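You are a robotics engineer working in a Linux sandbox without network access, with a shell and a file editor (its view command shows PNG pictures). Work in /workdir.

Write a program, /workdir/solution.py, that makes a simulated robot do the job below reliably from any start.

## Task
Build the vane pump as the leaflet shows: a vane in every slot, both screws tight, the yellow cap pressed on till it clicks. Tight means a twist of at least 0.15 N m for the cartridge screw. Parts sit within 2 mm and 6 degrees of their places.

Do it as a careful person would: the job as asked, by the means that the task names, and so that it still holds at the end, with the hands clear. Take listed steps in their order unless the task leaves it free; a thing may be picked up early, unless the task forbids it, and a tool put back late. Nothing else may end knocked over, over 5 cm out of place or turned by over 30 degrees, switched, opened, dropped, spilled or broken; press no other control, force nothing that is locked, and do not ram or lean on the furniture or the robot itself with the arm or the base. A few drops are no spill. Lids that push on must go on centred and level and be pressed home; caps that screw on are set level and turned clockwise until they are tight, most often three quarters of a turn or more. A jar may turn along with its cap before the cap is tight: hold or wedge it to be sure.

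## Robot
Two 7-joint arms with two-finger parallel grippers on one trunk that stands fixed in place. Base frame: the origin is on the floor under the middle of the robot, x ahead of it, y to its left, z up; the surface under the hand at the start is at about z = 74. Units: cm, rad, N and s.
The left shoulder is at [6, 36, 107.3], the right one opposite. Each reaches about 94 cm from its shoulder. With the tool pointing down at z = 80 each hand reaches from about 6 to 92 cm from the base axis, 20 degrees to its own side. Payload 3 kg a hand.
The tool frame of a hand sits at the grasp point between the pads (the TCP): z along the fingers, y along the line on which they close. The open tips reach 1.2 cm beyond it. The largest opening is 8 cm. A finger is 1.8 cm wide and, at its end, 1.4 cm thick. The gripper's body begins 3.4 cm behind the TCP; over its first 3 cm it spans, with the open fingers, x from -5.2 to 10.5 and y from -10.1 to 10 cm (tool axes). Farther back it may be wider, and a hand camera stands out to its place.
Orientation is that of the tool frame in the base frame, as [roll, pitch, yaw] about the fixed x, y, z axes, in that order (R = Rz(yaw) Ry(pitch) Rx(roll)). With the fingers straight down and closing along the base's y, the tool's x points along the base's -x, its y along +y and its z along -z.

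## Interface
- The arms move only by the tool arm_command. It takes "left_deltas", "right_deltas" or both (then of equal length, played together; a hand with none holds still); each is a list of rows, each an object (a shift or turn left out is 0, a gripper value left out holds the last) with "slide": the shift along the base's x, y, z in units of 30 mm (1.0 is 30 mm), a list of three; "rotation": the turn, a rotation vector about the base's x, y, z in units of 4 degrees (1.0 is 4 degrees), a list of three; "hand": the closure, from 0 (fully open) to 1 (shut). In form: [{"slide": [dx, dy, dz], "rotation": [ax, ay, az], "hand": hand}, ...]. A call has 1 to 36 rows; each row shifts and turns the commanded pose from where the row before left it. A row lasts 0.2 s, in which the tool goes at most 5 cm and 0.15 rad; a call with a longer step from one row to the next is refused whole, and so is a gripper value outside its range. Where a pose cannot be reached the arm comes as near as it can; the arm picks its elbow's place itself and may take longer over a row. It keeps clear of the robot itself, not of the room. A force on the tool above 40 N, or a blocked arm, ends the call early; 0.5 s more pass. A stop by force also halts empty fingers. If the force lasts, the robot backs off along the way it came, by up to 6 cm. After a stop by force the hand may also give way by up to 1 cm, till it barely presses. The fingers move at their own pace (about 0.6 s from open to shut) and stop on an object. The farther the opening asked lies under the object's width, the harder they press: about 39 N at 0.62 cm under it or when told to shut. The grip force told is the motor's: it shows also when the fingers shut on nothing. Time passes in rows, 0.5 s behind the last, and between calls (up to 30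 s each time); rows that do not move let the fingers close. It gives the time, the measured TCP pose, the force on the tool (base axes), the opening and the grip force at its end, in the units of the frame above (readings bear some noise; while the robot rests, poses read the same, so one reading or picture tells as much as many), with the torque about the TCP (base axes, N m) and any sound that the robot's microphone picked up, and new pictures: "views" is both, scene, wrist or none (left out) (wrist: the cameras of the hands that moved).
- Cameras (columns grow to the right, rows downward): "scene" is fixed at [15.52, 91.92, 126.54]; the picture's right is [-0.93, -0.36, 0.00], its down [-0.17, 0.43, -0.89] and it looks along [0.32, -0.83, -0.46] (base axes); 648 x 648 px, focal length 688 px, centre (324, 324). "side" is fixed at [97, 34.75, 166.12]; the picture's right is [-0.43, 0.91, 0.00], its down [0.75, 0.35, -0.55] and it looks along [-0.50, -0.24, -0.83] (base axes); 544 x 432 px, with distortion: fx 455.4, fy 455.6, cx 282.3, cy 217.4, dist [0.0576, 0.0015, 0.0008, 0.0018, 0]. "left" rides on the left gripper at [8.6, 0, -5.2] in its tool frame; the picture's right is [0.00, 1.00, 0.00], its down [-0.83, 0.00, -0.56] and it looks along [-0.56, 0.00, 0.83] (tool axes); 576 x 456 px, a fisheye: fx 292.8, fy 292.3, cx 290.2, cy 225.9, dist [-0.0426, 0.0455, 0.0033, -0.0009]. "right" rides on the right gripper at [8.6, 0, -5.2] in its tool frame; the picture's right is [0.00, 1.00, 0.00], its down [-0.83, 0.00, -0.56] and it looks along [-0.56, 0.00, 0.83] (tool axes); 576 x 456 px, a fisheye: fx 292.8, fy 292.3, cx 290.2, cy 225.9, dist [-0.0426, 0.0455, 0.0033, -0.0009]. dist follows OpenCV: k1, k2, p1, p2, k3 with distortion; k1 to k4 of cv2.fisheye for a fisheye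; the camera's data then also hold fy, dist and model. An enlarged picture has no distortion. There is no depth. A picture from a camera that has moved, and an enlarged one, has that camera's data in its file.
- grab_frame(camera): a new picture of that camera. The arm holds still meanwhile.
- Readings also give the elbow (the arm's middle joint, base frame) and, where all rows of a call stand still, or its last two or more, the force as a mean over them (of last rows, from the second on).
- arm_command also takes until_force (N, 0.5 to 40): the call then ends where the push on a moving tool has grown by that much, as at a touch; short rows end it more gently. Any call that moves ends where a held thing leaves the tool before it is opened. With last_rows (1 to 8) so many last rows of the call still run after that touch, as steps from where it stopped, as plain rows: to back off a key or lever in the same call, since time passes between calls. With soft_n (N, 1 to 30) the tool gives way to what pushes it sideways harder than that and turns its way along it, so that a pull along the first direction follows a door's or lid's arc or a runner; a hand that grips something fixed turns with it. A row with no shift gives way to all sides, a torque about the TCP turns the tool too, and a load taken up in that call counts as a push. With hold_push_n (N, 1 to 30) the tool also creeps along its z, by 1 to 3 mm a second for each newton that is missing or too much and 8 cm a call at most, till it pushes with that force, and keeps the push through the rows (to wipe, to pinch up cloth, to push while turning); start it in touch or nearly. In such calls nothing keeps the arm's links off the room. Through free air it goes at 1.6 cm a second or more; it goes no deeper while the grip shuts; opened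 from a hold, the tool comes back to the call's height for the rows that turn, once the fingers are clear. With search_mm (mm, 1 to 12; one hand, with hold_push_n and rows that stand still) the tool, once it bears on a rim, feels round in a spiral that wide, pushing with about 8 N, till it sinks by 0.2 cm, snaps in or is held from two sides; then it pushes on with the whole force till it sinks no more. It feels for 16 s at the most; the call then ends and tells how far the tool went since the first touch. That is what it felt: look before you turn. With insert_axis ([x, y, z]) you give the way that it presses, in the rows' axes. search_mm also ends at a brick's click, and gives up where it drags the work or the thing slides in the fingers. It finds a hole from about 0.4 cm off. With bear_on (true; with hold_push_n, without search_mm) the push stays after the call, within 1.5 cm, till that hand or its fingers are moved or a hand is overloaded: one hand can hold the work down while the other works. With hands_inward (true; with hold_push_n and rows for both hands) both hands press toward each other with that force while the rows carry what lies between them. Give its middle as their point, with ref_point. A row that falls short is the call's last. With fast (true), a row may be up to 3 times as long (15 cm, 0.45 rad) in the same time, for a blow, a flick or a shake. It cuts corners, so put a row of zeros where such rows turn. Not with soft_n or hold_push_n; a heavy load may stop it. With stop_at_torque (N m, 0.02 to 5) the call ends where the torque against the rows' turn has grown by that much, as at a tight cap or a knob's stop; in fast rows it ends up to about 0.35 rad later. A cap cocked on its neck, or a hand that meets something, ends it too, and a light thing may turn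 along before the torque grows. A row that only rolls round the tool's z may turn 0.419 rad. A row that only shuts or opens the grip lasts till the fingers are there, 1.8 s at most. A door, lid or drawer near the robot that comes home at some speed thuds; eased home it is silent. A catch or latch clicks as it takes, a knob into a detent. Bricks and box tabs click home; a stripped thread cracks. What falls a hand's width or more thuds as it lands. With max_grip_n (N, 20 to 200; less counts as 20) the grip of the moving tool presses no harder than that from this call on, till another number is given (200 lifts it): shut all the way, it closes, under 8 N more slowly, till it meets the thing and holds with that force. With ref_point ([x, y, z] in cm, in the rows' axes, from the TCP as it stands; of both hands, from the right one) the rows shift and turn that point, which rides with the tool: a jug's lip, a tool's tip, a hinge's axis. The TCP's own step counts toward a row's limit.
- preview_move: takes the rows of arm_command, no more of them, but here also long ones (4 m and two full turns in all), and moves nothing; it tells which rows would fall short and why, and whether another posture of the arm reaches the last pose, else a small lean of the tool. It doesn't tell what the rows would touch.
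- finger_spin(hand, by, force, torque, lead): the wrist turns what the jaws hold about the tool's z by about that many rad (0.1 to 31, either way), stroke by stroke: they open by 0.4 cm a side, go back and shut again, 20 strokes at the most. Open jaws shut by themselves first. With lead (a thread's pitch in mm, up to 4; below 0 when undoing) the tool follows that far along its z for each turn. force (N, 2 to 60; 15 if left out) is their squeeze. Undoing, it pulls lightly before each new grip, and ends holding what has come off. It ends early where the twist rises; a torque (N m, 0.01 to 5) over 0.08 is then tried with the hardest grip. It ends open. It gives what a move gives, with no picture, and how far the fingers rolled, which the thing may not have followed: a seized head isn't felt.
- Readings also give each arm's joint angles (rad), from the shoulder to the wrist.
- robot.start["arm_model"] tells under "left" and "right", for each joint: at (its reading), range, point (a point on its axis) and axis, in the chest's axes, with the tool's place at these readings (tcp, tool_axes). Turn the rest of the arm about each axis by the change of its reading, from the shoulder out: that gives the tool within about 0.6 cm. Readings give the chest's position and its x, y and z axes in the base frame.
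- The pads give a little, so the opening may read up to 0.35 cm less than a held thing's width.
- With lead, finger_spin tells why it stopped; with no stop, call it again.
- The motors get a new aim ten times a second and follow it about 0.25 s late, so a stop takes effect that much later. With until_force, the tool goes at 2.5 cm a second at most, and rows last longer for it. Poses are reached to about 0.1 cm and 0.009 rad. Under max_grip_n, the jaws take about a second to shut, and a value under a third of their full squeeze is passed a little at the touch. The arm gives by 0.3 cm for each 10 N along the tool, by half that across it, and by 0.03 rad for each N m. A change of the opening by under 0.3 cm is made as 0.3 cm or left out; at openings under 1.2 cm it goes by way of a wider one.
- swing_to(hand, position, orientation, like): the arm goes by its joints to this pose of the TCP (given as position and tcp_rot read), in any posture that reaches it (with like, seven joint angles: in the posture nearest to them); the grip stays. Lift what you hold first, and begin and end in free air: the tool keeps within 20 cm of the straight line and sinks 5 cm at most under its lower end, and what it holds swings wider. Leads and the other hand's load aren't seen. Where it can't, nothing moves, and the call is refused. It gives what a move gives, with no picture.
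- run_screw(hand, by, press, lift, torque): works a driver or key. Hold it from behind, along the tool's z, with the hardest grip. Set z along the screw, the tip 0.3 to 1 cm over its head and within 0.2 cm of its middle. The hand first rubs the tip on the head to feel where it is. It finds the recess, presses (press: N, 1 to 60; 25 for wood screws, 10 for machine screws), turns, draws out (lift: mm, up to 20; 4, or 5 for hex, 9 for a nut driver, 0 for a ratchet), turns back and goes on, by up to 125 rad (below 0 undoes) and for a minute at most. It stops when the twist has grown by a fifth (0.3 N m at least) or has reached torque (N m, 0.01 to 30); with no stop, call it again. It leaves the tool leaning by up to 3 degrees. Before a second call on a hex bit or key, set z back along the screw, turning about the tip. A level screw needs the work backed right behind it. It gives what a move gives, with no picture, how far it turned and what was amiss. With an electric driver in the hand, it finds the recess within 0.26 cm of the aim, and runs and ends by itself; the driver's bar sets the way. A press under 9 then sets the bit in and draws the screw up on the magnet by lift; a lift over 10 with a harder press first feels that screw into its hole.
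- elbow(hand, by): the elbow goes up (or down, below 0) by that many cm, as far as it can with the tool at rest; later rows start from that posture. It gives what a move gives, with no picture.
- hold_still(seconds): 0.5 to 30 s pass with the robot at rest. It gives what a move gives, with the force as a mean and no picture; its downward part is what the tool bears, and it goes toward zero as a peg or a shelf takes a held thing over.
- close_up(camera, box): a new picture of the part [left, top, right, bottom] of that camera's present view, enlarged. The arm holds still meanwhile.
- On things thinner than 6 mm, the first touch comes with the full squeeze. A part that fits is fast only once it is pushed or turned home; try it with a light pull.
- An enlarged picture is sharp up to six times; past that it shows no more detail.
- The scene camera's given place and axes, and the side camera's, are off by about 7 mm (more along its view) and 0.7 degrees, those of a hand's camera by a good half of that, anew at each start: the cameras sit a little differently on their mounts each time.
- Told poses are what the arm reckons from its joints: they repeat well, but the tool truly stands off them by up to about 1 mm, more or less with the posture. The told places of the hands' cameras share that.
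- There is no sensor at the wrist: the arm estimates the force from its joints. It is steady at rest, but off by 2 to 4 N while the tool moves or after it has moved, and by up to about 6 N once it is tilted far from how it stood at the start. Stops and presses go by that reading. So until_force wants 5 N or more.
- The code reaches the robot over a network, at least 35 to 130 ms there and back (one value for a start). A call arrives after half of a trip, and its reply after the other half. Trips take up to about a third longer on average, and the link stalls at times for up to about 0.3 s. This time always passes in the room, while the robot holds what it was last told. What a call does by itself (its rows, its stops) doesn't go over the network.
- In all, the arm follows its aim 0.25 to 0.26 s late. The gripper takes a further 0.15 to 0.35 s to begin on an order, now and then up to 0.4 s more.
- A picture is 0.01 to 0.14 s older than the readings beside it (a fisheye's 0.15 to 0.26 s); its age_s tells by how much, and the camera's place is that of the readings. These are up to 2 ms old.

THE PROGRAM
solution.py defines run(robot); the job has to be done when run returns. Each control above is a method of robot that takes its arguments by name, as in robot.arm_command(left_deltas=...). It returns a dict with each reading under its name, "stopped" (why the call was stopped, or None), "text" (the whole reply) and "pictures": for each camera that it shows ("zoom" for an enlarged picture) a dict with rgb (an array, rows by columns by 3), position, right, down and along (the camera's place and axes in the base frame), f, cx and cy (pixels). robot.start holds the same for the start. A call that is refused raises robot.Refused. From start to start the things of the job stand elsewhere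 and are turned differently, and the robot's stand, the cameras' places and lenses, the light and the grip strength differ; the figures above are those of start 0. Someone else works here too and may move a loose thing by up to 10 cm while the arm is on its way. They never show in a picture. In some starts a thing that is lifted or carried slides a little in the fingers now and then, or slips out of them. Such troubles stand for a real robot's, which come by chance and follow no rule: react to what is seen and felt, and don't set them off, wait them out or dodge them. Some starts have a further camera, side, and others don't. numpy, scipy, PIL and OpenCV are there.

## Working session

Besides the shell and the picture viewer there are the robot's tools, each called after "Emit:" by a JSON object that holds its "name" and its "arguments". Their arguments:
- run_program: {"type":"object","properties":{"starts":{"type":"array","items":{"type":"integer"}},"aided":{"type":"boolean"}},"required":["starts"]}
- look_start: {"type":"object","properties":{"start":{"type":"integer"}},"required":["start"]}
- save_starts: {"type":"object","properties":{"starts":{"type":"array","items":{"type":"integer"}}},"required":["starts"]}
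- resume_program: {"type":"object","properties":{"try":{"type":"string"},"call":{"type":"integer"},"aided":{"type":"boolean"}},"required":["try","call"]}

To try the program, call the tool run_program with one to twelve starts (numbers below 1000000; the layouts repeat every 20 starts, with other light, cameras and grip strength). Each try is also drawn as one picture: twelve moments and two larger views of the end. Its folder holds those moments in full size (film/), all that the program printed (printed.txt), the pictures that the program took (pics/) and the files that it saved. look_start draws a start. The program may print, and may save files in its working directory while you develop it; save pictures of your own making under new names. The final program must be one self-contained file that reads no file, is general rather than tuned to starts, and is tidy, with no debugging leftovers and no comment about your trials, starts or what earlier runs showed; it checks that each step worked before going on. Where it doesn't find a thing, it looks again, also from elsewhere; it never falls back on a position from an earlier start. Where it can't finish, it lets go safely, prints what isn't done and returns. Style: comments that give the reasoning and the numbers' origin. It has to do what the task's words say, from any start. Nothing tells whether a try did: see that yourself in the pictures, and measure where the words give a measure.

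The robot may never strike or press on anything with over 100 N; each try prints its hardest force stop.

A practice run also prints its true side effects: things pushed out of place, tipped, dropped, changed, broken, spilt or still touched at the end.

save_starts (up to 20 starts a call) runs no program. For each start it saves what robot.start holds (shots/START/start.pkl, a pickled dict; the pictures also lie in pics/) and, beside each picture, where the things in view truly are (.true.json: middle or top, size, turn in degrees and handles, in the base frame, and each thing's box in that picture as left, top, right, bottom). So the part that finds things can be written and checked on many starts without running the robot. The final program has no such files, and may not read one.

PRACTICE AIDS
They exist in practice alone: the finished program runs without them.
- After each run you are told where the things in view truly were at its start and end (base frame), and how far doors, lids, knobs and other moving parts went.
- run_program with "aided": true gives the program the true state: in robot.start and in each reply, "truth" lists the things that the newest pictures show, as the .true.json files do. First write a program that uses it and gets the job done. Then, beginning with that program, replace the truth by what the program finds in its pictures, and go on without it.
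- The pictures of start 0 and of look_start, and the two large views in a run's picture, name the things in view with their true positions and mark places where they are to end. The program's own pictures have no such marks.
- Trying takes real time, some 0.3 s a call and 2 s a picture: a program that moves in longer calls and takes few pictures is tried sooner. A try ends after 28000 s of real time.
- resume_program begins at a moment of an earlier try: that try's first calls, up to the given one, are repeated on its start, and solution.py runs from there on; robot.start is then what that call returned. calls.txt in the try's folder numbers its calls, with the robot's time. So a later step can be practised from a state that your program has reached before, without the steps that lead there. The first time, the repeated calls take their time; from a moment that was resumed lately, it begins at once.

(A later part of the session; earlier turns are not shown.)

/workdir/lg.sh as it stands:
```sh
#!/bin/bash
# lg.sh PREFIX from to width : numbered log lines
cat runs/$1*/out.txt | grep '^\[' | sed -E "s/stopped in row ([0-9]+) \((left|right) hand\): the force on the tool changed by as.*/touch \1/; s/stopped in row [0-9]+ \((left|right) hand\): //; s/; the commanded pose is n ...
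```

```bash
cd /workdir && cat src/75_hunt.py src/70_bench.py
```

```text
# ---------------------------------------------------------------- looking for a part that isn't where it was

FINE = 0.125                      # cm per cell; a vane on its edge is three cells wide
WARM = ("plate", "bush", "cap", "key")


def overlap(view, part):
    """How well the part's silhouette matches the loose stuff at and round it, 0 to 1."""
    inside = np.zeros(view.stuff.shape, np.uint8)
    for solid in part.kind.solids:
        cv2.fillConvexPoly(inside, cv2.convexHull(view.project(part.pose.out(corners(solid))).astype(np.int32)), 1)
    near = cv2.distanceTransform(1 - inside, cv2.DIST_L2, 3) < 0.4 * view.pixels_per_cm(part.pose.p)
    return float((view.stuff * inside).sum() / max((np.maximum(view.stuff, inside) * near).sum(), 1))


class Finder(Bench):

    def bolts(self):
        """The racks' bolts and the holes in the pump's flange, which look like a pin from above."""
        points = [rack.out([side * (10.35 if index else 9.1), 0, 0])
                  for index, rack in enumerate(self.racks) for side in (-1, 1)]
        points += [self.pump.out([side * 6.35, 0, 0]) for side in (-1, 1)]
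        return [(x, y, 0.5, TABLE + 1) for x, y, _ in points]

    def strays(self, view, part):
        """Poses (x along the longer side) of patches that are no known thing, and have about the
        part's size and colour."""
        maps, eye, level = view.colours, view.camera().p, TABLE + 0.5
        grid = flat_grid(at_height(eye, level), min(34, 1.2 * (eye[2] - TABLE)), FINE)
        patches = ((view.sample(view.stuff, grid) > 0.5) & on_map(self.area, grid)).astype(np.uint8)
        for x, y, radius, top in self.other_posts(part) + self.bolts():
            if top < eye[2] - 5:
                scale = (eye[2] - level) / (eye[2] - top)
                ends = [tuple(np.rint((np.array([y, x]) - eye[1::-1]) * s / FINE + len(grid) // 2).astype(int).tolist())
                        for s in (1, scale)]
                cv2.line(patches, *ends, 0, int(2 * (radius * scale + 0.35) / FINE))
        # Thin seams show where two colours meet. Patches cut by the picture's rim can't be judged.
        patches = cv2.morphologyEx(patches, cv2.MORPH_OPEN, np.ones((3, 3), np.uint8))
        unseen = ~in_sight(view, grid)
        unseen[[0, -1]] = unseen[:, [0, -1]] = True
        count, labels, stats, _ = cv2.connectedComponentsWithStats(patches | unseen)
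        areas = [cv2.contourArea(cv2.convexHull(rest.out(part.outline())[:, :2].astype(np.float32)))
                 for rest in part.rests()]
        warmth, found = view.sample(maps["warm"] + maps["orange"], grid), []
        for label in range(1, count):
            if max(0.25 * min(areas), 0.6) < stats[label, cv2.CC_STAT_AREA] * FINE ** 2 < 3 * max(areas):
                patch = labels == label
                if not unseen[patch].any() and (warmth[patch].mean() > 0.3) == (part.name in WARM):
                    axis = np.linalg.eigh(np.cov(grid[patch][:, :2].T))[1][:, 1]
                    found.append(standing(at_height(grid[patch].mean(axis=0), TABLE), np.arctan2(axis[1], axis[0])))
        return found

    def sockets(self, name):
        """Where parts of this name can stand in a rack. The key fits the pins' holes, too."""
        if name == "vane":
            return [rack * Pose(place) for rack in self.racks[1:] for place in VANE_PLACES]
        holes = [self.racks[0] * Pose(place) for place in PIN_PLACES]
        return {"pin": holes, "key": [self.holder] + holes}.get(name, [])

    def floors(self, part, point, within):
        """The heights of what the part could rest on within that distance of a point."""
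        loose = [post for other in self.parts if other is not part and not other.racked for post in other.posts()]
        fixed = [post for post in map(tuple, self.posts(without=part)) if post not in loose]
        heights = set()
        for place in [point] + [point + within * heading(angle) for angle in ROUND_ABOUT[::2]]:
            # A loose thing may have been moved, and a ring is hollow: the bench counts there, too.
            for posts in (fixed, fixed + loose):
                under = [top for x, y, radius, top in posts if radius > 0.9 and apart((x, y), place) < radius]
                heights.add(round(max(under, default=TABLE), 2))
        return np.array(sorted(heights))

    def inspect(self, part, point):
        """A close look for the part near this point, in each way that it can rest. What fits from
        above is checked aslant, which tells a hole from a top, and one height from another."""
        arm = self.nearer_arm(point)
        view = self.look_down(arm, point, part.size() + 2.5)
        guesses = [(Part(part.name, standing(at_height(point, floor), part.pose.yaw) * rest), 2.2)
                   for floor in self.floors(part, point, 2.2) for rest in part.rests()]
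        guesses += [(Part(part.name, Pose(socket.p, part.pose.R if part.racked else socket.R), racked=True),
                     2.2 if part.name == "key" else 0.7)
                    for socket in self.sockets(part.name) if apart(socket.p, point) < 2.5]
        fits = []
        for guess, span in guesses:
            guess.pose, merit = locate(view, guess.shape, guess.pose, span)
            covers = overlap(view, guess)
            note_guess(view, guess, merit, covers)
            taken = any(other is not part and other.name == part.name and apart(other.middle(), guess.middle()) < 0.9
                        for other in self.parts)
            borne = guess.racked or np.min(abs(self.floors(part, guess.middle(), 0.5) - guess.bottom())) < 0.1
            if merit > GOOD and covers > 0.35 and borne and not taken:
                fits.append((merit + covers, guess))
        if fits:
            likeliest = max(fits, key=lambda fit: fit[0])[1]
            aslant, best = self.look_down(arm, likeliest.middle(), part.size() + 2, 14, aslant=True), 0
            for score, guess in fits:
                pose, merit = locate(aslant, guess.shape, guess.pose, 0.5, 0.05)
                shift = apart(pose.p, guess.pose.p)
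                note_guess(aslant, guess, merit, -shift)
                if merit > GOOD and shift < 0.4 and score + merit - shift > best:
                    best = score + merit - shift
                    part.pose, part.racked, part.known = guess.pose, guess.racked, "exactly"
        return view

    def candidates(self, part, last, stage):
        """Where to look: where it was last, then at strays round that place, then at any on the bench."""
        if stage == 0:
            return [last]
        if stage == 1:
            views = [self.look_down(self.nearer_arm(last), at_height(last, TABLE), 18, 26)]
        else:
            views = self.survey(wider=stage > 2)
        places = [pose.p + 0.5 * UP for view in views for pose in self.strays(view, part)]
        return sorted(places, key=lambda place: apart(place, last))

    def find(self, part):
        last, checked, patches = part.middle(), [], []
        for stage in range(4):
            for point in self.candidates(part, last, stage):
                if len(checked) > 5 * stage:
                    break
                if part.failures_at(point) > 5 or any(apart(point, other) < 1.5 for other in checked):
                    continue
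                checked.append(point)
                view = self.inspect(part, point)
                if part.known:
                    if not part.upright and part.failures_at(point) > 2:
                        part.known = "roughly"
                    return
                patches += [pose for pose in self.strays(view, part) if apart(pose.p, point) < 2]
            if patches and stage > 1:
                # It shows, but fits no resting pose: it leans on something.
                lying = [rest for rest in part.rests() if 1 < rest.lean < 2] + part.rests()
                part.pose, part.racked, part.known = patches[0] * lying[0], False, "roughly"
                return
        raise Trouble(f"the {part.name} is nowhere to be seen")

    def find_body(self, shape):
        """Find the pump anew by its red flange. Both ways round it looks alike; the nearer turn is taken."""
        view = self.look_down(self.nearer_arm(self.pump.p) if not self.load else self.load.arm, self.pump.p, 24, 28)
        top = np.median(shape.edges[0][:, 2]) * UP
        for place in [self.pump.p] + [spot.pose.p for spot in spots(view, ["body"])]:
            view = self.look_down(self.nearer_arm(place) if not self.load else self.load.arm, place + top, 9)
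            pose, merit = locate(view, shape, standing(place, self.pump.yaw), 5)
            if merit > GOOD:
                self.pump = pose
                return
        raise Trouble("the pump is nowhere to be seen")


def note_guess(view, part, merit, covers):
    pass


# ---------------------------------------------------------------- the bench and the two arms over it

HIGH = TABLE + 39                 # over everything on the bench, the leaflet too
VANE_PLACES = [(x, 0, 0.5) for x in 4.2 * np.arange(-2, 3)]          # feet, in a rack's frame
PIN_PLACES = [(x, 0, 0.6) for x in 4.4 * np.arange(-1.5, 2)]
PIN_RACK_TOP, HOLDER_TOP = 2.35, 3.6
STOCK = {"body": 1, "rack": 3, "key": 1, "plate": 1, "ring": 1, "rotor": 1, "cap": 1, "bush": 1, "screw": 2}
GOOD = 0.45                       # a true fit agrees by 0.55 to 1, a false one of a large part by under 0.3

# What a hand holds: `held` is the part's pose in the tool's frame.
Load = namedtuple("Load", "arm part held width")


class Bench:
    """What stands where, and moves that keep clear of it."""

    def __init__(self, robot):
        self.readings = dict(robot.start)
        self.arms = [Arm(robot, self.readings, side) for side in ("left", "right")]
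        self.postures = [(arm.aim, arm.read("joint angles")) for arm in self.arms]
        self.pump, self.fitted = None, []         # the body's pose; (name, pose in its frame) of what is on it
        self.parts, self.load = [], None
        self.racks, self.leaflet, self.holder = [], None, None
        self.edge, self.area = None, None

    # -------- obstacles

    def rack_posts(self):
        posts = []
        for index, rack in enumerate(self.racks):
            half, radius, top = (8.6, 1.05, 1.7) if index else (7.0, 1.4, PIN_RACK_TOP)
            rows = [(x, radius, top) for x in np.linspace(-half, half, 25)]
            rows += [(side * (half + 1.9), 0.9, 0.7) for side in (-1, 1)]             # lugs with bolts
            posts += [(*rack.out([x, 0, 0])[:2], radius, TABLE + top) for x, radius, top in rows]
        return posts

    def flange_posts(self):
        rows = [(0, 4.9)] + [(side * x, radius) for side in (-1, 1) for x, radius in ((2.2, 3.9), (4.2, 2.8), (6.1, 1.8))]
        return [(*self.pump.out([x, 0, 0])[:2], radius, TABLE + 1.5) for x, radius in rows] if self.pump else []

    def other_posts(self, without=None):
        posts = [post for part in self.parts if part is not without for post in part.posts()]
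        if self.pump:
            posts += [(*self.pump.p[:2], radius, TABLE + top) for radius, _, top in [(4.5, 0, FACE)] + SHAFT]
            posts += [post for name, seat in self.fitted for post in Part(name, self.pump * seat).posts()]
        if self.holder:
            posts.append((*self.holder.p[:2], 2.6, TABLE + HOLDER_TOP))
        if self.leaflet:
            board = block((1, LEAFLET_DEEP), (-LEAFLET_WIDE / 2 + 0.5, LEAFLET_WIDE / 2 - 0.5), (0, 0), (10, 22, 1))
            posts += [(*self.leaflet.out(p)[:2], 1.4, TABLE + p[0] / LEAFLET_DEEP * LEAFLET_TALL + 0.5) for p in board]
        return posts

    def posts(self, without=None):
        """Everything on the bench as upright cylinders (x, y, radius, top)."""
        back = [(self.edge + BACK + 8, y, 8, HIGH - 4) for y in range(-80, 81, 4)]
        return np.array(self.rack_posts() + self.flange_posts() + self.other_posts(without) + back)

    # -------- moving

    def carried(self, arm):
        """Points on what this hand holds, in tool axes."""
        holds = self.load and self.load.arm is arm
        return self.load.held.out(self.load.part.outline()) if holds else np.zeros((0, 3))

    def park(self, arm):
        goal = Pose([32, 62 * arm.sign, HIGH - 2], tool_axes(0.7 * arm.sign))
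        if np.linalg.norm(arm.aim.p - goal.p) > 2:
            arm.move(Pose(at_height(arm.aim.p, HIGH - 2), arm.aim.R))
            arm.move(goal)

    def unwind(self, arm):
        """Bring an arm whose elbow has got into a corner back to the posture that it began in."""
        pose, joints = self.postures[arm.sign < 0]
        arm.move(Pose(at_height(arm.aim.p, HIGH), arm.aim.R))
        arm.call("swing_to", hand=arm.side, position=at_height(pose.p, HIGH).tolist(),
                 orientation=Rotation.from_matrix(pose.R).as_euler("xyz").tolist(), like=list(joints))
        arm.aim = arm.pose()

    def travel(self, arm, goal, opening=None):
        """Go to the goal on the lowest level on which the hand and its load clear everything by 2 cm."""
        self.park(self.arms[arm.sign > 0])
        posts = self.posts()
        points = np.vstack([*hand_points(max(arm.read("opening"), opening or 0)), self.carried(arm)])

        def clear(pose):
            return min(clearance(posts, pose.out(points)), pose.out(points)[:, 2].min() - TABLE) > 2

        for last in (False, True):
            for z in np.append(np.arange(min(arm.aim.p[2], goal.p[2]), HIGH, 2.5), HIGH):
                ends = [pose.raised(max(z - pose.p[2], 0)) for pose in (arm.aim, goal)]
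                if all(map(clear, arm.track(*ends, 2.0))):
                    break
            if arm.move(*ends, goal, opening=opening):
                return
            if last or self.readings["stopped"]:
                raise Trouble(self.readings["stopped"] or f"the {arm.side} arm doesn't get where it is sent")
            self.unwind(arm)

    # -------- looking

    def survey(self, wider):
        """Wide pictures of the whole bench; the wider round also looks from other places."""
        places = [(48, 44, 0.3), (64, 44, 0.1), (64, 14, 0.1), (48, 14, 0.3)]
        if wider:
            places += [(38, 26, 0.3), (56, 0, 0.2), (70, 28, 0.1), (60, 58, 0.1), (38, 56, 0.3)]
        views = []
        for arm in self.arms:
            self.park(self.arms[arm.sign > 0])
            arm.move(Pose(at_height(arm.aim.p, HIGH), arm.aim.R))
            for x, y, tilt in places:
                arm.move(Pose([x, y * arm.sign, HIGH], tool_axes(0, tilt)))
                views.append(arm.look_round())
        return views

    def take_stock(self, views):
        """Note what the survey shows. Returns whether that is everything."""
        bench, other = bench_map(views)
        self.leaflet = find_leaflet(bench, other)
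        self.edge, self.area = work_area(bench)
        found = [spot for view in views for spot in spots(view, SPOTS) if on_map(self.area, spot.pose.p)]
        found = sort_out(found, STOCK)
        # The pins' rack is the short one: 16.4 cm against 19.
        self.racks = [spot.pose for spot in sorted(found, key=lambda spot: spot.length) if spot.kind == "rack"]
        self.parts = []
        for spot in found:
            if spot.kind == "body":
                self.pump = self.pump or spot.pose
            elif spot.kind == "key":
                self.holder = spot.pose.raised(RACKED["key"][1])
                self.parts.append(Part("key", self.holder, racked=True))
            elif spot.kind in KINDS:
                part = Part(spot.kind, spot.pose)
                part.pose = spot.pose * part.rests()[0]
                self.parts.append(part)
        return len(found) == sum(STOCK.values())

    def look_down(self, arm, point, radius, height=17.0, aslant=False):
        """An enlarged picture from nearly straight above, or aslant from a side with a free sight,
        as far as the arm can take that."""
        posts, azimuth, poses = self.posts(), arm.azimuth(point), []
        height += self.carried(arm)[:, 2].max(initial=0)
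        slants = [(0, 8), (0, 16), (0, 0)] if aslant else [(0.3, 0), (0, 0), (0, 8), (0, 16)]
        for lift, (tilt, back), turned in product((0, 6, 12), slants, (0, 0.7, -0.7, 1.4, -1.4, 2.1, -2.1)):
            R = tool_axes(azimuth + turned, tilt)
            eye = point + (height + lift) * UP - (1 + back + 10 * (0.3 - tilt)) * heading(azimuth + turned)
            pose = Pose(eye - R @ CAMERA.p, R)
            if arm.reaches(pose) and room_for(posts, pose, 8) > 1:
                if not aslant or clearance(posts, np.linspace(point, eye, 30)[5:]) > 0.8:
                    poses = [pose]
                    break
                poses.append(pose)
        if not poses:
            raise Trouble("there is no place to look from")
        self.travel(arm, poses[0])
        return arm.look(point, radius)

    def nearer_arm(self, point):
        return min(self.arms, key=lambda arm: apart(arm.shoulder, point))

    def calibrate(self, arm):
        """Measure the camera's mount: a known part has to come out in one place, seen from all sides,
        from far and from near. The body serves best; an arm that is far from it takes plate or ring."""
        targets = [(BODY, self.pump, FACE, 0)]
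        targets += [(part.shape, part.pose, THICK, 10) for part in self.parts if part.name in ("plate", "ring")]
        shape, pose, top, _ = min(targets, key=lambda t: max(apart(arm.shoulder, t[1].p), 60) + t[3])
        # Till the mount is known, the part may seem a centimetre higher or lower than it is.
        view = self.look_down(arm, pose.out(top * UP), 11)
        pose, merit = max((locate(view, shape, pose.raised(off), 6, rise=0.5) for off in (0, -0.5, 0.5, -1, 1)),
                          key=lambda fit: fit[1])
        views, poses, posts = [], [], self.posts()
        point, azimuth = at_height(pose.p, TABLE + top), arm.azimuth(pose.p)
        for yaw, height, aside in ((0, 16, (4, 6, 0)), (1.5, 8, (0, 0, 0)), (0, 5.5, (0, 0, 0)),
                                   (-1.5, 8, (0, 0, 0)), (-2.4, 15, (2, -6, 0)), (-3.0, 7, (0, 0, 0))):
            yaw = azimuth + yaw * arm.sign
            tools = [Pose(point + (height + lift) * UP + about_z(yaw) @ aside - shy * heading(azimuth), tool_axes(yaw))
                     for shy in (0, 3, 6) for lift in (0, 3, 6)]
            tool = next((t for t in tools if arm.reaches(t) and room_for(posts, t, 8) > 0.5), None)
            if tool is not None and merit > 0.4:
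                self.travel(arm, tool)
                view = arm.look(point, 6.5)
                guesses = [standing(at_height(point, pose.p[2] + off), pose.yaw) for off in (0, -0.4, 0.4)]
                seen, agrees = max((locate(view, shape, guess, 2.2, 0.05, rise=0.5) for guess in guesses),
                                   key=lambda fit: fit[1])
                if agrees > 0.4:
                    pose = seen
                    views.append(view)
                    poses.append(seen)
        if len(views) < 4:
            raise Trouble("the part to measure the camera on wasn't seen")
        pose, scatter = fit_mount(views, shape, poses)
        if scatter > 0.3:
            arm.mount[:] = 0
            raise Trouble("the part to measure the camera on has moved")
        if shape is BODY:
            self.pump = pose

    def find_racked(self):
        """Measure each rack by what stands in it. A vane stands in every place of their two racks;
        of the pins' four holes two are empty, and the rack's blue tells a hole from a pin's top."""
        for index, rack in enumerate(self.racks):
            name, places, count = ("vane", VANE_PLACES, 5) if index else ("pin", PIN_PLACES, 2)
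            view, found = self.look_down(self.nearer_arm(rack.p), rack.out(3 * UP), 10, 20), []
            for place in places:
                part = Part(name, rack * Pose(place), racked=True)
                pose, merit = locate(view, part.shape, part.pose, 1.4, 0.05)
                blue = view.sample(view.colours["blue"], flat_grid(pose.out(part.length * UP), 0.1, 0.1)).mean()
                found.append((merit - blue, place, pose.p - part.pose.p))
            _, filled, shifts = zip(*sorted(found, key=lambda fit: -fit[0])[:count])
            self.racks[index] = Pose(rack.p + np.median(shifts, axis=0), rack.R)
            self.parts += [Part(name, self.racks[index] * Pose(place), True, "exactly") for place in filled]

    def prepare(self):
        self.pump = None
        views = self.survey(wider=False)
        if not self.take_stock(views):
            views += self.survey(wider=True)
            self.take_stock(views)
        if self.pump is None or self.holder is None or len(self.racks) < 3:
            raise Trouble("the body, the key or a rack wasn't seen")
        for arm in self.arms[::-1]:
            if not arm.mount.any():
                self.calibrate(arm)
        self.take_stock(views)
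        self.find_racked()
```

```bash
cd /workdir && ./lg.sh 030_start27 1570 1660 190 90
```

```text
[1570] r n1 t=3398.9 p=[48.14 11.69 91.58] e=[-0.04 0.11 -0.04] r=[-4 5 -2] F=[-1.2, -0.3, -1.1] o=1.57
[1571] r run_ n0 {'hand': 'right', 'by': 60, 'press': 10, 'lift': 5, 'torque': 0.4} t=3461.7 p=[48.13 11.6 90.34] e=[-0.05 0.02 -1.28] r=[ 43 -5 560] F=[1.2, -0.3, -0.5] o=1.57 STOP the bit 
[1572] r n2 t=3462.7 p=[48.07 11.62 92.37] e=[-0.06 0.02 0.03] r=[ 0 2 -2] F=[0.9, 0.3, -0.1] o=1.57
[1573] r n7 t=3464.6 p=[48.14 11.57 94.07] e=[-0.04 -0.01 -0.02] r=[ 3 -1 3] F=[1.2, 0.0, 0.5] o=1.57
[1575] locate#1575 PUMP_CLOSED [44.91 9.88 73.83] y87.8 l0.0 d=[ 0.03 -0.19 -0.17] q=0.92
[1576] height#1576 KEY rise=0.10 q=0.47
[1577] r n2 t=3467.0 p=[48.2 11.25 92.6 ] e=[-0.06 -0.01 0.01] r=[ 3 -1 3] F=[2.5, 0.5, 0.7] o=1.57
[1578] r n1 t=3467.8 p=[48.22 11.25 92.6 ] e=[-0.04 -0.01 0.01] r=[ 3 -1 -6] F=[2.3, 0.1, 0.0] o=1.57
[1579] r n11 {uf6} t=3470.3 p=[48.29 11.25 90.77] e=[ 0.03 -0.01 0.78] r=[ 3 -1 -6] F=[0.1, -0.6, 1.7] o=1.57 STOP touch 10
[1580] r n1 t=3471.0 p=[48.28 11.26 91.61] e=[ 0.02 0. -0.01] r=[-1 7 2] F=[1.8, -0.3, -1.3] o=1.57
[1581] r run_ n0 {'hand': 'right', 'by': 60, 'press': 10, 'lift': 5, 'torque': 0.4} t=3488.1 p=[48.12 11.33 90.3 ] e=[-0.14 0.07 -1.32] r=[ 53 -13 492] F=[1.6, 0.2, -1.6] o=1.57 STOP the twi
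[1582] r n2 t=3489.1 p=[48.16 11.25 92.29] e=[ 0.04 -0.08 -0.01] r=[0 1 0] F=[1.2, -1.0, -1.5] o=1.57
[1584] height#1584 KEY rise=0.20 q=0.54
[1584] set_down [ 42.99 -23.97 74.6 ] y78.2 l0.0 tilt 0.00
[1585] r n13 t=3493.6 p=[ 42.93 -23.95 89.33] e=[-0.1 -0.02 0.02] r=[ 0 -2 5] F=[1.0, -0.3, -0.2] o=1.57
[1586] r n4 {uf8} t=3494.9 p=[ 43. -23.89 87.75] e=[-0.03 0.04 0.04] r=[0 0 5] F=[-0.2, 1.5, 0.8] o=1.57
[1587] r n1 t=3495.6 p=[ 43.07 -23.99 87.73] e=[ 0.04 -0.06 0.02] r=[ 0 0 -4] F=[-0.7, 0.6, 0.2] o=1.57
[1588] r n1 t=3496.4 p=[ 43. -23.91 87.71] e=[-0.03 0.02 0. ] r=[0 0 5] F=[-0.3, 0.4, 0.6] o=1.57
[1589] r n1 t=3497.1 p=[ 43. -23.91 87.7 ] e=[-0.03 0.02 -0.01] r=[ 0 0 -4] F=[-0.2, 1.0, 0.5] o=1.57
[1590] r n15 {uf8} t=3498.9 p=[ 43.05 -23.94 86.96] e=[ 0.02 -0.01 2.8 ] r=[ 0 0 -4] F=[0.5, -0.6, 1.1] o=1.57 STOP touch 6
[1591] r n12 {uf16} t=3500.3 p=[ 43.1 -23.89 86.95] e=[0.07 0.04 2.79] r=[-4 4 -4] F=[-0.1, -0.3, 1.3] o=1.57 STOP touch 4
[1592] r n1 t=3501.0 p=[ 42.98 -23.99 87.15] e=[-0.05 -0.06 0. ] r=[ 3 -8 5] F=[0.6, 0.5, -1.2] o=1.57
[1593] r n3 {'hold_push_n': 10, 'search_mm': 4, 'insert_axis': [0, 0, -1]} t=3518.3 p=[ 43.06 -24.01 86.9 ] e=[ 0.03 -0.08 -0.25] r=[ 12 -1 -13] F=[-0.1, 0.1, 10.1] o=1.57 >>['the right tool
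[1593] TROUBLE the key doesn't go into the hole
[1594] r n1 t=3519.1 p=[ 43.07 -23.98 86.9 ] e=[0.01 0.03 0. ] r=[-3 -1 2] F=[0.8, 1.1, 8.8] o=1.57
[1594] set_down [ 42.99 -23.97 74.6 ] y0.0 l0.0 tilt 0.00
[1595] r n12 t=3522.0 p=[ 43.04 -24.1 88.98] e=[ 0. -0.1 -0.33] r=[ 1 5 21] F=[0.0, 0.1, -0.5] o=1.57
[1596] r n3 {uf8} t=3523.2 p=[ 42.99 -23.92 87.72] e=[-0.05 0.08 0.01] r=[-5 2 -6] F=[0.3, -0.2, 0.0] o=1.57
[1597] r n1 t=3523.9 p=[ 43.08 -24.01 87.71] e=[ 0.04 -0.01 0. ] r=[-2 -5 -5] F=[-0.8, -0.2, 0.2] o=1.57
[1598] r n1 t=3524.7 p=[ 42.97 -23.98 87.69] e=[-0.07 0.02 -0.02] r=[0 2 4] F=[1.2, -0.2, 1.3] o=1.57
[1599] r n1 t=3525.4 p=[ 43.1 -24. 87.68] e=[ 0.06 0. -0.03] r=[0 2 4] F=[1.0, 0.0, 0.3] o=1.57
[1600] r n15 {uf8} t=3527.0 p=[ 43.15 -24.03 86.88] e=[ 0.11 -0.03 2.72] r=[0 2 4] F=[1.1, 0.4, 1.0] o=1.57 STOP touch 5
[1601] r n11 {uf16} t=3528.3 p=[ 43.14 -24. 86.87] e=[0.1 0. 2.71] r=[0 2 4] F=[1.7, 0.7, 0.9] o=1.57 STOP touch 4
[1602] r n1 t=3529.1 p=[ 42.98 -23.94 87.06] e=[-0.06 0.06 -0.01] r=[ 0 2 -5] F=[0.6, -0.5, -0.4] o=1.57
[1603] r n3 {'hold_push_n': 10, 'search_mm': 4, 'insert_axis': [0, 0, -1]} t=3546.2 p=[ 43. -23.99 86.74] e=[-0.04 0.01 -0.33] r=[ 0 -9 2] F=[1.4, -1.0, 8.0] o=1.57 >>['the right tool went s
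[1603] TROUBLE the key doesn't go into the hole
[1604] r n1 t=3547.0 p=[ 43. -23.98 86.73] e=[ 0. 0.01 -0.01] r=[2 2 0] F=[1.2, -0.6, 7.9] o=1.57
[1604] set_down [ 42.99 -23.97 74.6 ] y0.0 l0.0 tilt 0.00
[1605] r n4 t=3548.3 p=[ 42.9 -23.99 88.95] e=[-0.14 0.01 -0.36] r=[ 3 5 -6] F=[1.6, 0.1, 0.1] o=1.57
[1606] r n3 {uf8} t=3549.5 p=[ 43.04 -23.99 87.78] e=[0. 0.01 0.07] r=[-4 2 -6] F=[1.0, 0.4, 1.2] o=1.57
[1607] r n15 {uf8} t=3551.2 p=[ 43.08 -24. 86.74] e=[0.04 0. 2.58] r=[-4 2 -6] F=[0.6, -1.1, 0.4] o=1.57 STOP touch 6
[1608] r n11 {uf16} t=3552.7 p=[ 43.16 -23.98 86.66] e=[0.12 0.02 2.5 ] r=[-5 7 -5] F=[0.7, -0.2, 1.1] o=1.57 STOP touch 4
[1609] r n1 t=3553.5 p=[ 43.01 -24.05 86.88] e=[-0.03 -0.05 0.02] r=[ 3 -5 0] F=[1.0, 0.5, -1.0] o=1.57
[1610] r n3 {'hold_push_n': 10, 'search_mm': 4, 'insert_axis': [0, 0, -1]} t=3560.4 p=[ 42.55 -23.93 82.91] e=[-0.49 0.07 -3.95] r=[-2 66 1] F=[0.9, 0.0, 1.9] o=1.57 STOP it sank and bears a
[1611] r n1 t=3561.8 p=[ 42.56 -23.98 82.92] e=[ 0.01 -0.05 0.01] r=[ 0 -1 0] F=[0.7, -1.1, -0.4] o=2.17 >>['heard: thud']
[1612] r n5 t=3563.4 p=[ 42.7 -24.03 88.92] e=[-0.05 -0.1 0.02] r=[ 0 -1 0] F=[0.5, -0.2, 0.3] o=2.17
[1613] r n5 t=3564.9 p=[ 47.86 -22.12 91.7 ] e=[ 0.01 -0.01 0. ] r=[-2 1 -3] F=[0.1, -0.8, 0.3] o=2.17
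[1615] locate#1615 KEY [ 56.72 -20.95 74.33] y-64.8 l86.7 d=[19.25 2.95 0. ] q=0.13
[1615] guess#1615 key racked=False mid=[ 52.2 -23.08 74.62] lean=87 q=0.13 cover=0.13
[1615] locate#1615 KEY [ 56.66 -22.29 77.93] y-65.8 l86.7 d=[19.2 1.61 0. ] q=0.13
[1615] guess#1615 key racked=False mid=[ 52.11 -24.34 78.22] lean=87 q=0.13 cover=0.10
[1615] locate#1615 KEY_IN_HOLE [ 45.11 -25.3 74.6 ] y19.5 l3.8 d=[ 2.12 -1.33 0. ] q=0.16
[1615] guess#1615 key racked=True mid=[ 45.66 -25.08 83.58] lean=4 q=0.16 cover=0.23
[1615] strays#1615 []
[1616] r n3 t=3570.2 p=[ 47.84 -22.16 92.5 ] e=[-0.01 -0.05 0.01] r=[-1 0 -3] F=[1.0, 0.8, 0.1] o=2.17
[1618] strays#1618 []
[1619] r n5 t=3572.9 p=[ 47.79 -22.16 111. ] e=[-0.06 -0.05 0. ] r=[-1 -2 -3] F=[0.7, -0.5, 0.1] o=2.17
[1620] r n11 t=3575.7 p=[ 31.98 -62.1 110.93] e=[-0.02 -0.1 -0.07] r=[ 4 -1 -4] F=[0.8, 0.2, -0.7] o=2.17
[1621] l n1 t=3576.4 p=[ 31.98 62.04 113.03] e=[-0.02 0.04 0.03] r=[-5 7 4] F=[2.6, -1.2, -2.2] o=1.84
[1622] l n6 t=3578.2 p=[ 47.95 43.91 113.03] e=[-0.05 -0.09 0.03] r=[ 3 14 -3] F=[1.9, 0.1, -0.4] o=1.84
[1625] l n4 t=3580.6 p=[ 64.01 44.06 113.01] e=[0.01 0.06 0.01] r=[ 4 12 3] F=[1.2, -1.9, -1.1] o=1.84
[1628] l n7 t=3584.4 p=[ 64.02 14.14 112.99] e=[ 0.02 0.14 -0.01] r=[ 4 10 3] F=[0.4, -0.3, -1.6] o=1.84
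[1631] l n4 t=3587.6 p=[ 48. 14.03 113.05] e=[0. 0.03 0.05] r=[ 1 11 5] F=[0.9, 0.1, -1.6] o=1.84
[1634] l n1 t=3589.5 p=[ 48.04 14.02 111.02] e=[0.04 0.02 0.02] r=[ 1 11 5] F=[1.7, -1.9, 1.1] o=1.84
[1635] l n14 t=3592.8 p=[ 32.04 61.92 111.07] e=[ 0.04 -0.08 0.07] r=[-9 3 2] F=[1.4, -0.2, -2.3] o=1.84
[1636] r n1 t=3593.6 p=[ 32.04 -62.1 113.04] e=[ 0.04 -0.1 0.04] r=[ 1 2 -1] F=[1.3, -0.5, 0.8] o=2.17
[1637] r n6 t=3595.3 p=[ 48.03 -43.98 113.01] e=[0.03 0.02 0.01] r=[-3 -2 -1] F=[0.1, -1.1, 0.8] o=2.17
[1640] r n4 t=3597.8 p=[ 64.01 -44.05 112.95] e=[ 0.01 -0.05 -0.05] r=[ 6 1 -4] F=[-0.2, -1.5, -0.2] o=2.17
[1643] r n7 t=3600.9 p=[ 64.01 -14.13 112.96] e=[ 0.01 -0.13 -0.04] r=[ 2 -1 -7] F=[1.1, 0.1, 0.5] o=2.17
[1646] r n4 t=3603.5 p=[ 47.97 -14.1 112.96] e=[-0.03 -0.1 -0.04] r=[ 6 -3 -6] F=[1.9, -0.3, 2.7] o=2.17
[1648] strays#1624 []
[1648] strays#1627 []
[1648] strays#1630 []
[1648] strays#1633 []
[1648] strays#1639 [(52.9, -22.2)]
[1648] strays#1642 [(52.8, -22.2)]
[1648] strays#1645 [(52.8, -22.7)]
[1648] strays#1648 [(53.0, -22.8)]
[1649] r n10 t=3607.8 p=[ 58.24 -21.28 83.92] e=[-0.07 -0.08 -0.07] r=[2 1 1] F=[1.1, -0.6, 1.3] o=2.17
[1651] locate#1651 KEY [ 49.98 -26.42 74.33] y115.3 l86.7 d=[ 2.13 -3.67 0. ] q=0.28
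[1651] guess#1651 key racked=False mid=[ 54.5 -24.28 74.62] lean=87 q=0.28 cover=0.04
[1651] strays#1651 [(53.1, -23.2)]
[1651] found key roughly [ 57.64 -21.11 74.33] y-65.1 l86.7
[1651] take key roughly right cost 0.1 yaw 0.43 tilt 0.00 w 0.60
[1652] r n5 t=3612.2 p=[ 52.68 -23.48 81.73] e=[ 0.02 -0.06 -0.05] r=[-1 -1 2] F=[1.2, 0.4, 1.4] o=2.77
[1653] r n1 t=3612.9 p=[ 52.72 -23.49 78.73] e=[ 0.06 -0.07 -0.05] r=[-2 1 2] F=[0.4, 0.9, 0.8] o=2.77
[1654] r n6 {uf8} t=3614.7 p=[ 52.7 -23.48 76.67] e=[ 0.04 -0.06 0.89] r=[-1 2 2] F=[1.9, -0.2, 2.7] o=2.77 STOP touch 6
[1655] r n1 t=3615.4 p=[ 52.7 -23.48 76.68] e=[ 0. 0. -0.06] r=[ 1 1 -2] F=[2.3, -0.2, 2.2] o=2.77
[1656] r n1 t=3616.6 p=[ 52.7 -23.48 76.7 ] e=[ 0. 0. -0.04] r=[ 2 -1 -2] F=[1.7, 0.1, 2.4] o=1.91
[1657] r n4 {uf25} t=3618.7 p=[ 52.64 -23.51 80.72] e=[-0.06 -0.03 -0.02] r=[ 1 1 -2] F=[0.7, 1.0, -0.9] o=1.91
```

```bash
cd /workdir && cat src/60_parts.py; grep -n "KEY\|key" src/20_shapes.py; cat exp/pick.py
```

```text
# ---------------------------------------------------------------- the parts and how to hold them

# shape:  its edges when it stands free
# solids: (radius, half thickness or None if round, bottom, top) of the pieces that make it up
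# grips:  (distance from its axis, angle in degrees, what the jaws read, a cost) of places to grip it upright
# tips:   how high over its foot the finger tips are then
Kind = namedtuple("Kind", "shape solids grips tips")


def all_round(width):
    return [(0, degrees, width, 0) for degrees in range(0, 180, 18)]


KINDS = {
    "pin": Kind(PIN, [(0.4, None, 0, PIN_LONG)], all_round(0.7), 2.3),
    # The ring is wider than the jaws open: one finger goes into its bore.
    "ring": Kind(RING, [(4.4, None, 0, THICK)],
                 [(3.77, 0, 1.25, 0), (3.77, 180, 1.25, 0), (3.585, 90, 1.6, 0.4), (3.585, 270, 1.6, 0.4)], 1.1),
    # Rotor, vane and bush are held by their top only, as the fingers can't follow them in.
    "rotor": Kind(ROTOR, [(2.7, None, 0, THICK)], all_round(5.35), 1.25),
    "vane": Kind(VANE, [(0.6, 0.2, 0, THICK)], [(0, 90, 0.35, 0), (0, 0, 1.15, 20)], 1.4),
    "plate": Kind(PLATE, [(4.4, None, 0, DISC), (2.12, None, DISC, 1.45), (1.8, None, 1.45, THICK)],
                  all_round(4.18), 0.95),
    "bush": Kind(BUSH, [(0.88, None, 0, 1.75), (1.3, None, 1.75, BUSH_TALL)], all_round(2.55), 1.3),
    "screw": Kind(SCREW, [(0.39, None, 0.1, SHANK), (0.65, None, SHANK, SHANK + HEAD)], all_round(1.25), SHANK + 0.2),
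    "cap": Kind(CAP, [(2.14, None, 0, CAP_TALL)], all_round(4.18), 0.25),
    "key": Kind(KEY, [(0.33, None, 0, 8), (3.8, 0.8, 8, 10)], [(0, 90, 1.57, 0)], 8.1),
}
ROUND_ABOUT = np.radians(np.arange(0, 360, 18))
# In rack or holder: what shows of a part, and how high its foot is over the bench.
RACKED = {"pin": (PIN_IN_HOLE, 0.6), "vane": (VANE_IN_RACK, 0.5), "key": (KEY_IN_HOLE, 0.6)}
# The other ways in which a part comes to rest: the lean of its axis, and its turn about the axis.
# Screw, bush and key slope as they lie, being thicker at the top.
RESTS = {"pin": [(PI / 2, 0)], "vane": [(PI / 2, PI / 2), (PI / 2, 0)], "bush": [(PI / 2 - 0.235, 0), (PI, 0)],
         "screw": [(PI / 2 - 0.068, 0)], "key": [(PI / 2 - 0.058, PI / 2)]}
PRONE = ("screw", "key")          # these don't stand on their tips

# With the fingers at the bench, the hand can tilt 0.92 rad with the camera up and 0.65 rad with
# it down. So what lies is taken at nearly the first tilt, and stands when the hand has the second.
STEEP, SWING = 0.86, 1.51
# Grips across a part that isn't upright: how far from its foot, the tilts, and a cost.
# A vane's width may lie between the very edges of the pads.
ACROSS = {"screw": [(SHANK + HEAD / 2, (0, 0.3, 0.75), 0), (2.7, (0, 0.3), 1), (1.3, (0, 0.3, 0.6), 2)],
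          "pin": [(3.1, (0, 0.3, 0.75, STEEP), 0), (1.9, (0, 0.3), 0), (0.3, (0, 0.6), 1)],
          "vane": [(1.8, (0.6, STEEP), 0), (1.1, (0, 0.3), 0), (-0.2, (0, 0.3), 1.5), (2.4, (0, 0.3), 1.5)],
          "bush": [(1.87, (0, 0.3, 0.75, STEEP), 0), (0.3, (0, STEEP), 1)],
          "key": [(5.5, (0, 0.3, 0.75), 0), (6.8, (0,), 0.5)]}

# width: what the jaws will read; opening: how wide they come down
Grip = namedtuple("Grip", "tool width opening cost")


def tool_at(tips, yaw, tilt):
    """The tool's pose with the finger tips' lowest corner as low as `tips`, and their middle over it."""
    R = tool_axes(yaw, tilt)
    return Pose(tips - TIP * R[:, 2] + 0.9 * abs(np.sin(tilt)) * UP, R)


def corners(solid):
    radius, half, bottom, top = solid
    if half is None:
        return np.vstack([arc(radius, z, 16, start=-PI / 16, end=31 * PI / 16)[:, :3] for z in (bottom, top)])
    return block((-radius, radius), (-half, half), (bottom, top), (3, 2, 2))


class Part:
    """A loose part. `known` is "exactly" after a close look, "roughly" for one that shows but
    fits no resting pose (it leans on something), and None where it has to be looked for."""

    def __init__(self, name, pose, racked=False, known=None, failed=()):
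        self.name, self.kind = name, KINDS[name]
        self.pose, self.racked, self.known = pose, racked, known
        self.failed = list(failed)    # (side, tool pose) of grips that came to nothing

    @property
    def upright(self):
        return self.pose.lean < 0.4

    @property
    def ready(self):
        """Whether it can go into the pump in one grip. A lying screw can: it is turned up on the way."""
        return self.known == "exactly" and (self.upright or self.name == "screw")

    @property
    def shape(self):
        return RACKED[self.name][0] if self.racked else self.kind.shape

    @property
    def length(self):
        return self.kind.solids[-1][3]

    def middle(self):
        """Of an upright key, the handle is what counts."""
        return self.pose.out((9 if self.name == "key" and self.upright else self.length / 2) * UP)

    def size(self):
        if self.name == "key":
            return 4.0 if self.upright else 6.3
        return max(np.hypot(solid[0], self.length / 2) for solid in self.kind.solids)

    def outline(self):
        """Points on its surface, in its own frame."""
        return np.vstack([corners(solid) for solid in self.kind.solids])

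    def bottom(self):
        return float(self.pose.out(self.outline())[:, 2].min())

    def resting(self, R):
        """Its pose in orientation R with its middle over the origin and its lowest point at z = 0."""
        return Pose(at_height(-R @ (self.length / 2 * UP), -(self.outline() @ R[2]).min()), R)

    def rests(self):
        leans = [(0, 0)] * (self.name not in PRONE) + RESTS.get(self.name, [])
        return [self.resting(turn([0, lean, 0]) @ about_z(spin)) for lean, spin in leans]

    def likenesses(self):
        """Poses in which it looks the same: pin and vane end for end, round things upside down turned."""
        if self.pose.lean > 2.6:
            return [self.pose * standing((0, 0, 0), angle) for angle in np.arange(0, 2 * PI, PI / 4)]
        flipped = self.pose * Pose(self.length * UP, turn([PI, 0, 0]))
        return [self.pose] + [flipped] * (self.name in ("pin", "vane"))

    def bearing(self):
        """The way in which its top points, seen from above; upside down, a way fixed in the part."""
        x, y, _ = self.pose.R[:, 2] if self.pose.lean < 2.6 else -self.pose.R[:, 0]
        return float(np.arctan2(y, x))

    def stood_up(self):
        """Its orientations when turned toward upright as far as one grip allows, the best first.
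        One upside down gets only onto its side, and may be left to fall the last bit."""
        swings = (self.pose.lean, SWING) if self.pose.lean < 1.6 else (SWING, SWING - 0.12)
        return [turn(swing * heading(self.bearing() - PI / 2)) @ self.pose.R for swing in swings]

    def posts(self):
        """Upright cylinders (x, y, radius, top) that enclose it."""
        posts = []
        for solid in self.kind.solids:
            radius, half, bottom, top = solid
            half = half or radius
            highest, inset = self.pose.out(corners(solid))[:, 2].max(), min(half, (top - bottom) / 2)
            counts = (int(1.5 * (radius - half) / half) + 1, 1, 1 if self.upright else 6)
            centres = self.pose.out(block((half - radius, radius - half), (0, 0), (bottom + inset, top - inset), counts))
            posts += [(x, y, half, highest) for x, y, _ in centres]
        return posts

    def width(self, way, station=None):
        """What the jaws read when they close this way on it, `station` from its foot."""
        points = np.vstack([corners(solid) for solid in self.kind.solids
                            if station is None or solid[2] - 0.9 < station < solid[3] + 0.9])
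        return float(np.ptp(self.pose.out(points) @ way)) - 0.06

    def grips(self):
        """The ways to take it. A tilt gets past obstacles and farther out."""
        ways = []
        if self.upright:
            for radius, degrees, width, cost in self.kind.grips:
                point = self.pose.out(polar(radius, degrees, self.kind.tips))
                ways += [(tool_at(point, self.pose.yaw + np.radians(degrees + side), tilt), width, cost + 12 * abs(tilt))
                         for side in (-90, 90) for tilt in ((0,) if self.name == "key" else (0, 0.3, -0.2, 0.6))]
        else:
            places = [(station, 0, 0, tilts, cost) for station, tilts, cost in ACROSS[self.name]]
            if self.length < 6 and self.pose.lean < 2.6:  # by its ends, also off centre beside an obstacle
                places += [(self.length / 2, aside, PI / 2, (0, 0.3, 0.6), 2 + abs(aside))
                           for aside in (0, -0.6, 0.6, -1, 1) if abs(aside) < self.kind.solids[-1][0] + 0.41]
            bearing, floor = self.bearing(), self.bottom()
            for station, aside, angle, tilts, cost in places:
                point = self.pose.out(station * UP) + aside * heading(bearing + PI / 2)
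                point[2] = max(point[2] - 0.6, floor + 0.08)
                width = self.width(heading(bearing + angle + PI / 2), None if angle else station)
                # The shift brings the low corner of a tilted pad, not its middle, to the part.
                ways += [(tool_at(point - 0.45 * np.sin(2 * tilt) * heading(yaw), yaw, tilt), width, cost + tilt)
                         for yaw in bearing + angle + np.array([0, PI]) for tilt in tilts]
        spare = 2.2 if self.known == "roughly" else 1.2
        return [Grip(tool, width, min(width + spare, 8), cost) for tool, width, cost in ways]

    def turned(self, angle):
        """The part as it would be if turned about its middle. Jaws that come askew turn it so."""
        pivot = standing(self.middle())
        return Part(self.name, pivot * standing((0, 0, 0), angle) * pivot.inverse() * self.pose,
                    known="exactly", failed=self.failed)

    def failures_at(self, point):
        return sum(apart(tool.p, point) < self.size() + 1.5 for _, tool in self.failed)


def let_go_at(width):
    """Jaws open by at least 3 mm, and go to openings under 1.2 cm by way of wider ones."""
    return max(width + 0.55, 1.25)


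def clearance(posts, points):
    """How far the points are from every post (x, y, radius, top)."""
    low, high = points.min(axis=0), points.max(axis=0)
    near = posts[(posts[:, :2] + posts[:, 2:3] > low[:2] - 3).all(axis=1)
                 & (posts[:, :2] - posts[:, 2:3] < high[:2] + 3).all(axis=1) & (posts[:, 3] > low[2] - 3)]
    beside = np.hypot(points[:, :1] - near[:, 0], points[:, 1:2] - near[:, 1]) - near[:, 2]
    return np.maximum(beside, points[:, 2:] - near[:, 3]).min(initial=3)


def room_for(posts, tool, opening):
    """What is left round the hand beyond a margin of 0.5 mm at the fingers and 5 mm elsewhere.
    The bench's height is known exactly, so half of that margin does there."""
    fingers, hand = (tool.out(points) for points in hand_points(opening))
    if fingers[:, 2].min() < TABLE + 0.04 or hand[:, 2].min() < TABLE + 0.25:
        return -np.inf
    return min(clearance(posts, fingers) - 0.05, (clearance(posts, hand) - 0.5) / 2)
108:    """The key's T-handle: a box of 7.6 x 1.6 x 2 cm with 4 mm chamfers, 8 cm over its tip."""
143:KEY_IN_HOLE = Shape(handle(), boxes=HANDLE, period=PI)
144:KEY = Shape(handle(), [(0.32, 0, 8)], HANDLE, outlined=True, period=PI)
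#!/usr/bin/env python3
"pick.py COLS SIZE run:n run:n ... [-g|-n]"
exec(open('/workdir/exp/vw.py').read())
import io,contextlib
a=[x for x in sys.argv[1:] if x not in('-g','-n')]; ims=[]
for x in a[2:]:
    r,n=x.split(':'); r=r if 'start' in r else r.replace('_','_start')
    with contextlib.redirect_stdout(io.StringIO()): L=load(r)
    e=[e for e in L if e['n']<=int(n)][-1]; v=V(e); im=draw(v,txt=f"{r.split('start')[1]}:{e['n']} "+' '.join(f'{f[3]:.2f}' for f in e['fits']))
    for sh,g,p,q in e['fits'] if '-n' not in sys.argv else ():
        if sh in globals():
            if '-g' in sys.argv: draw(v,globals()[sh],Pose(*g),im=im,col=(255,0,0))
            draw(v,globals()[sh],Pose(*p),im=im)
    ims.append(im)
show(ims,int(a[0]),size=int(a[1]))
```

```bash
cd /workdir && python3 exp/pick.py 4 400 030_27:1576 030_27:1584 030_27:1615 030_27:1651 030_27:1699 030_27:1743 030_32:1113 030_32:1156 && ls runs/030_start27*
```

```text
calls.txt
film
film.png
log.pkl
out.txt
pics
printed.txt
solution.py
states.pkl
```

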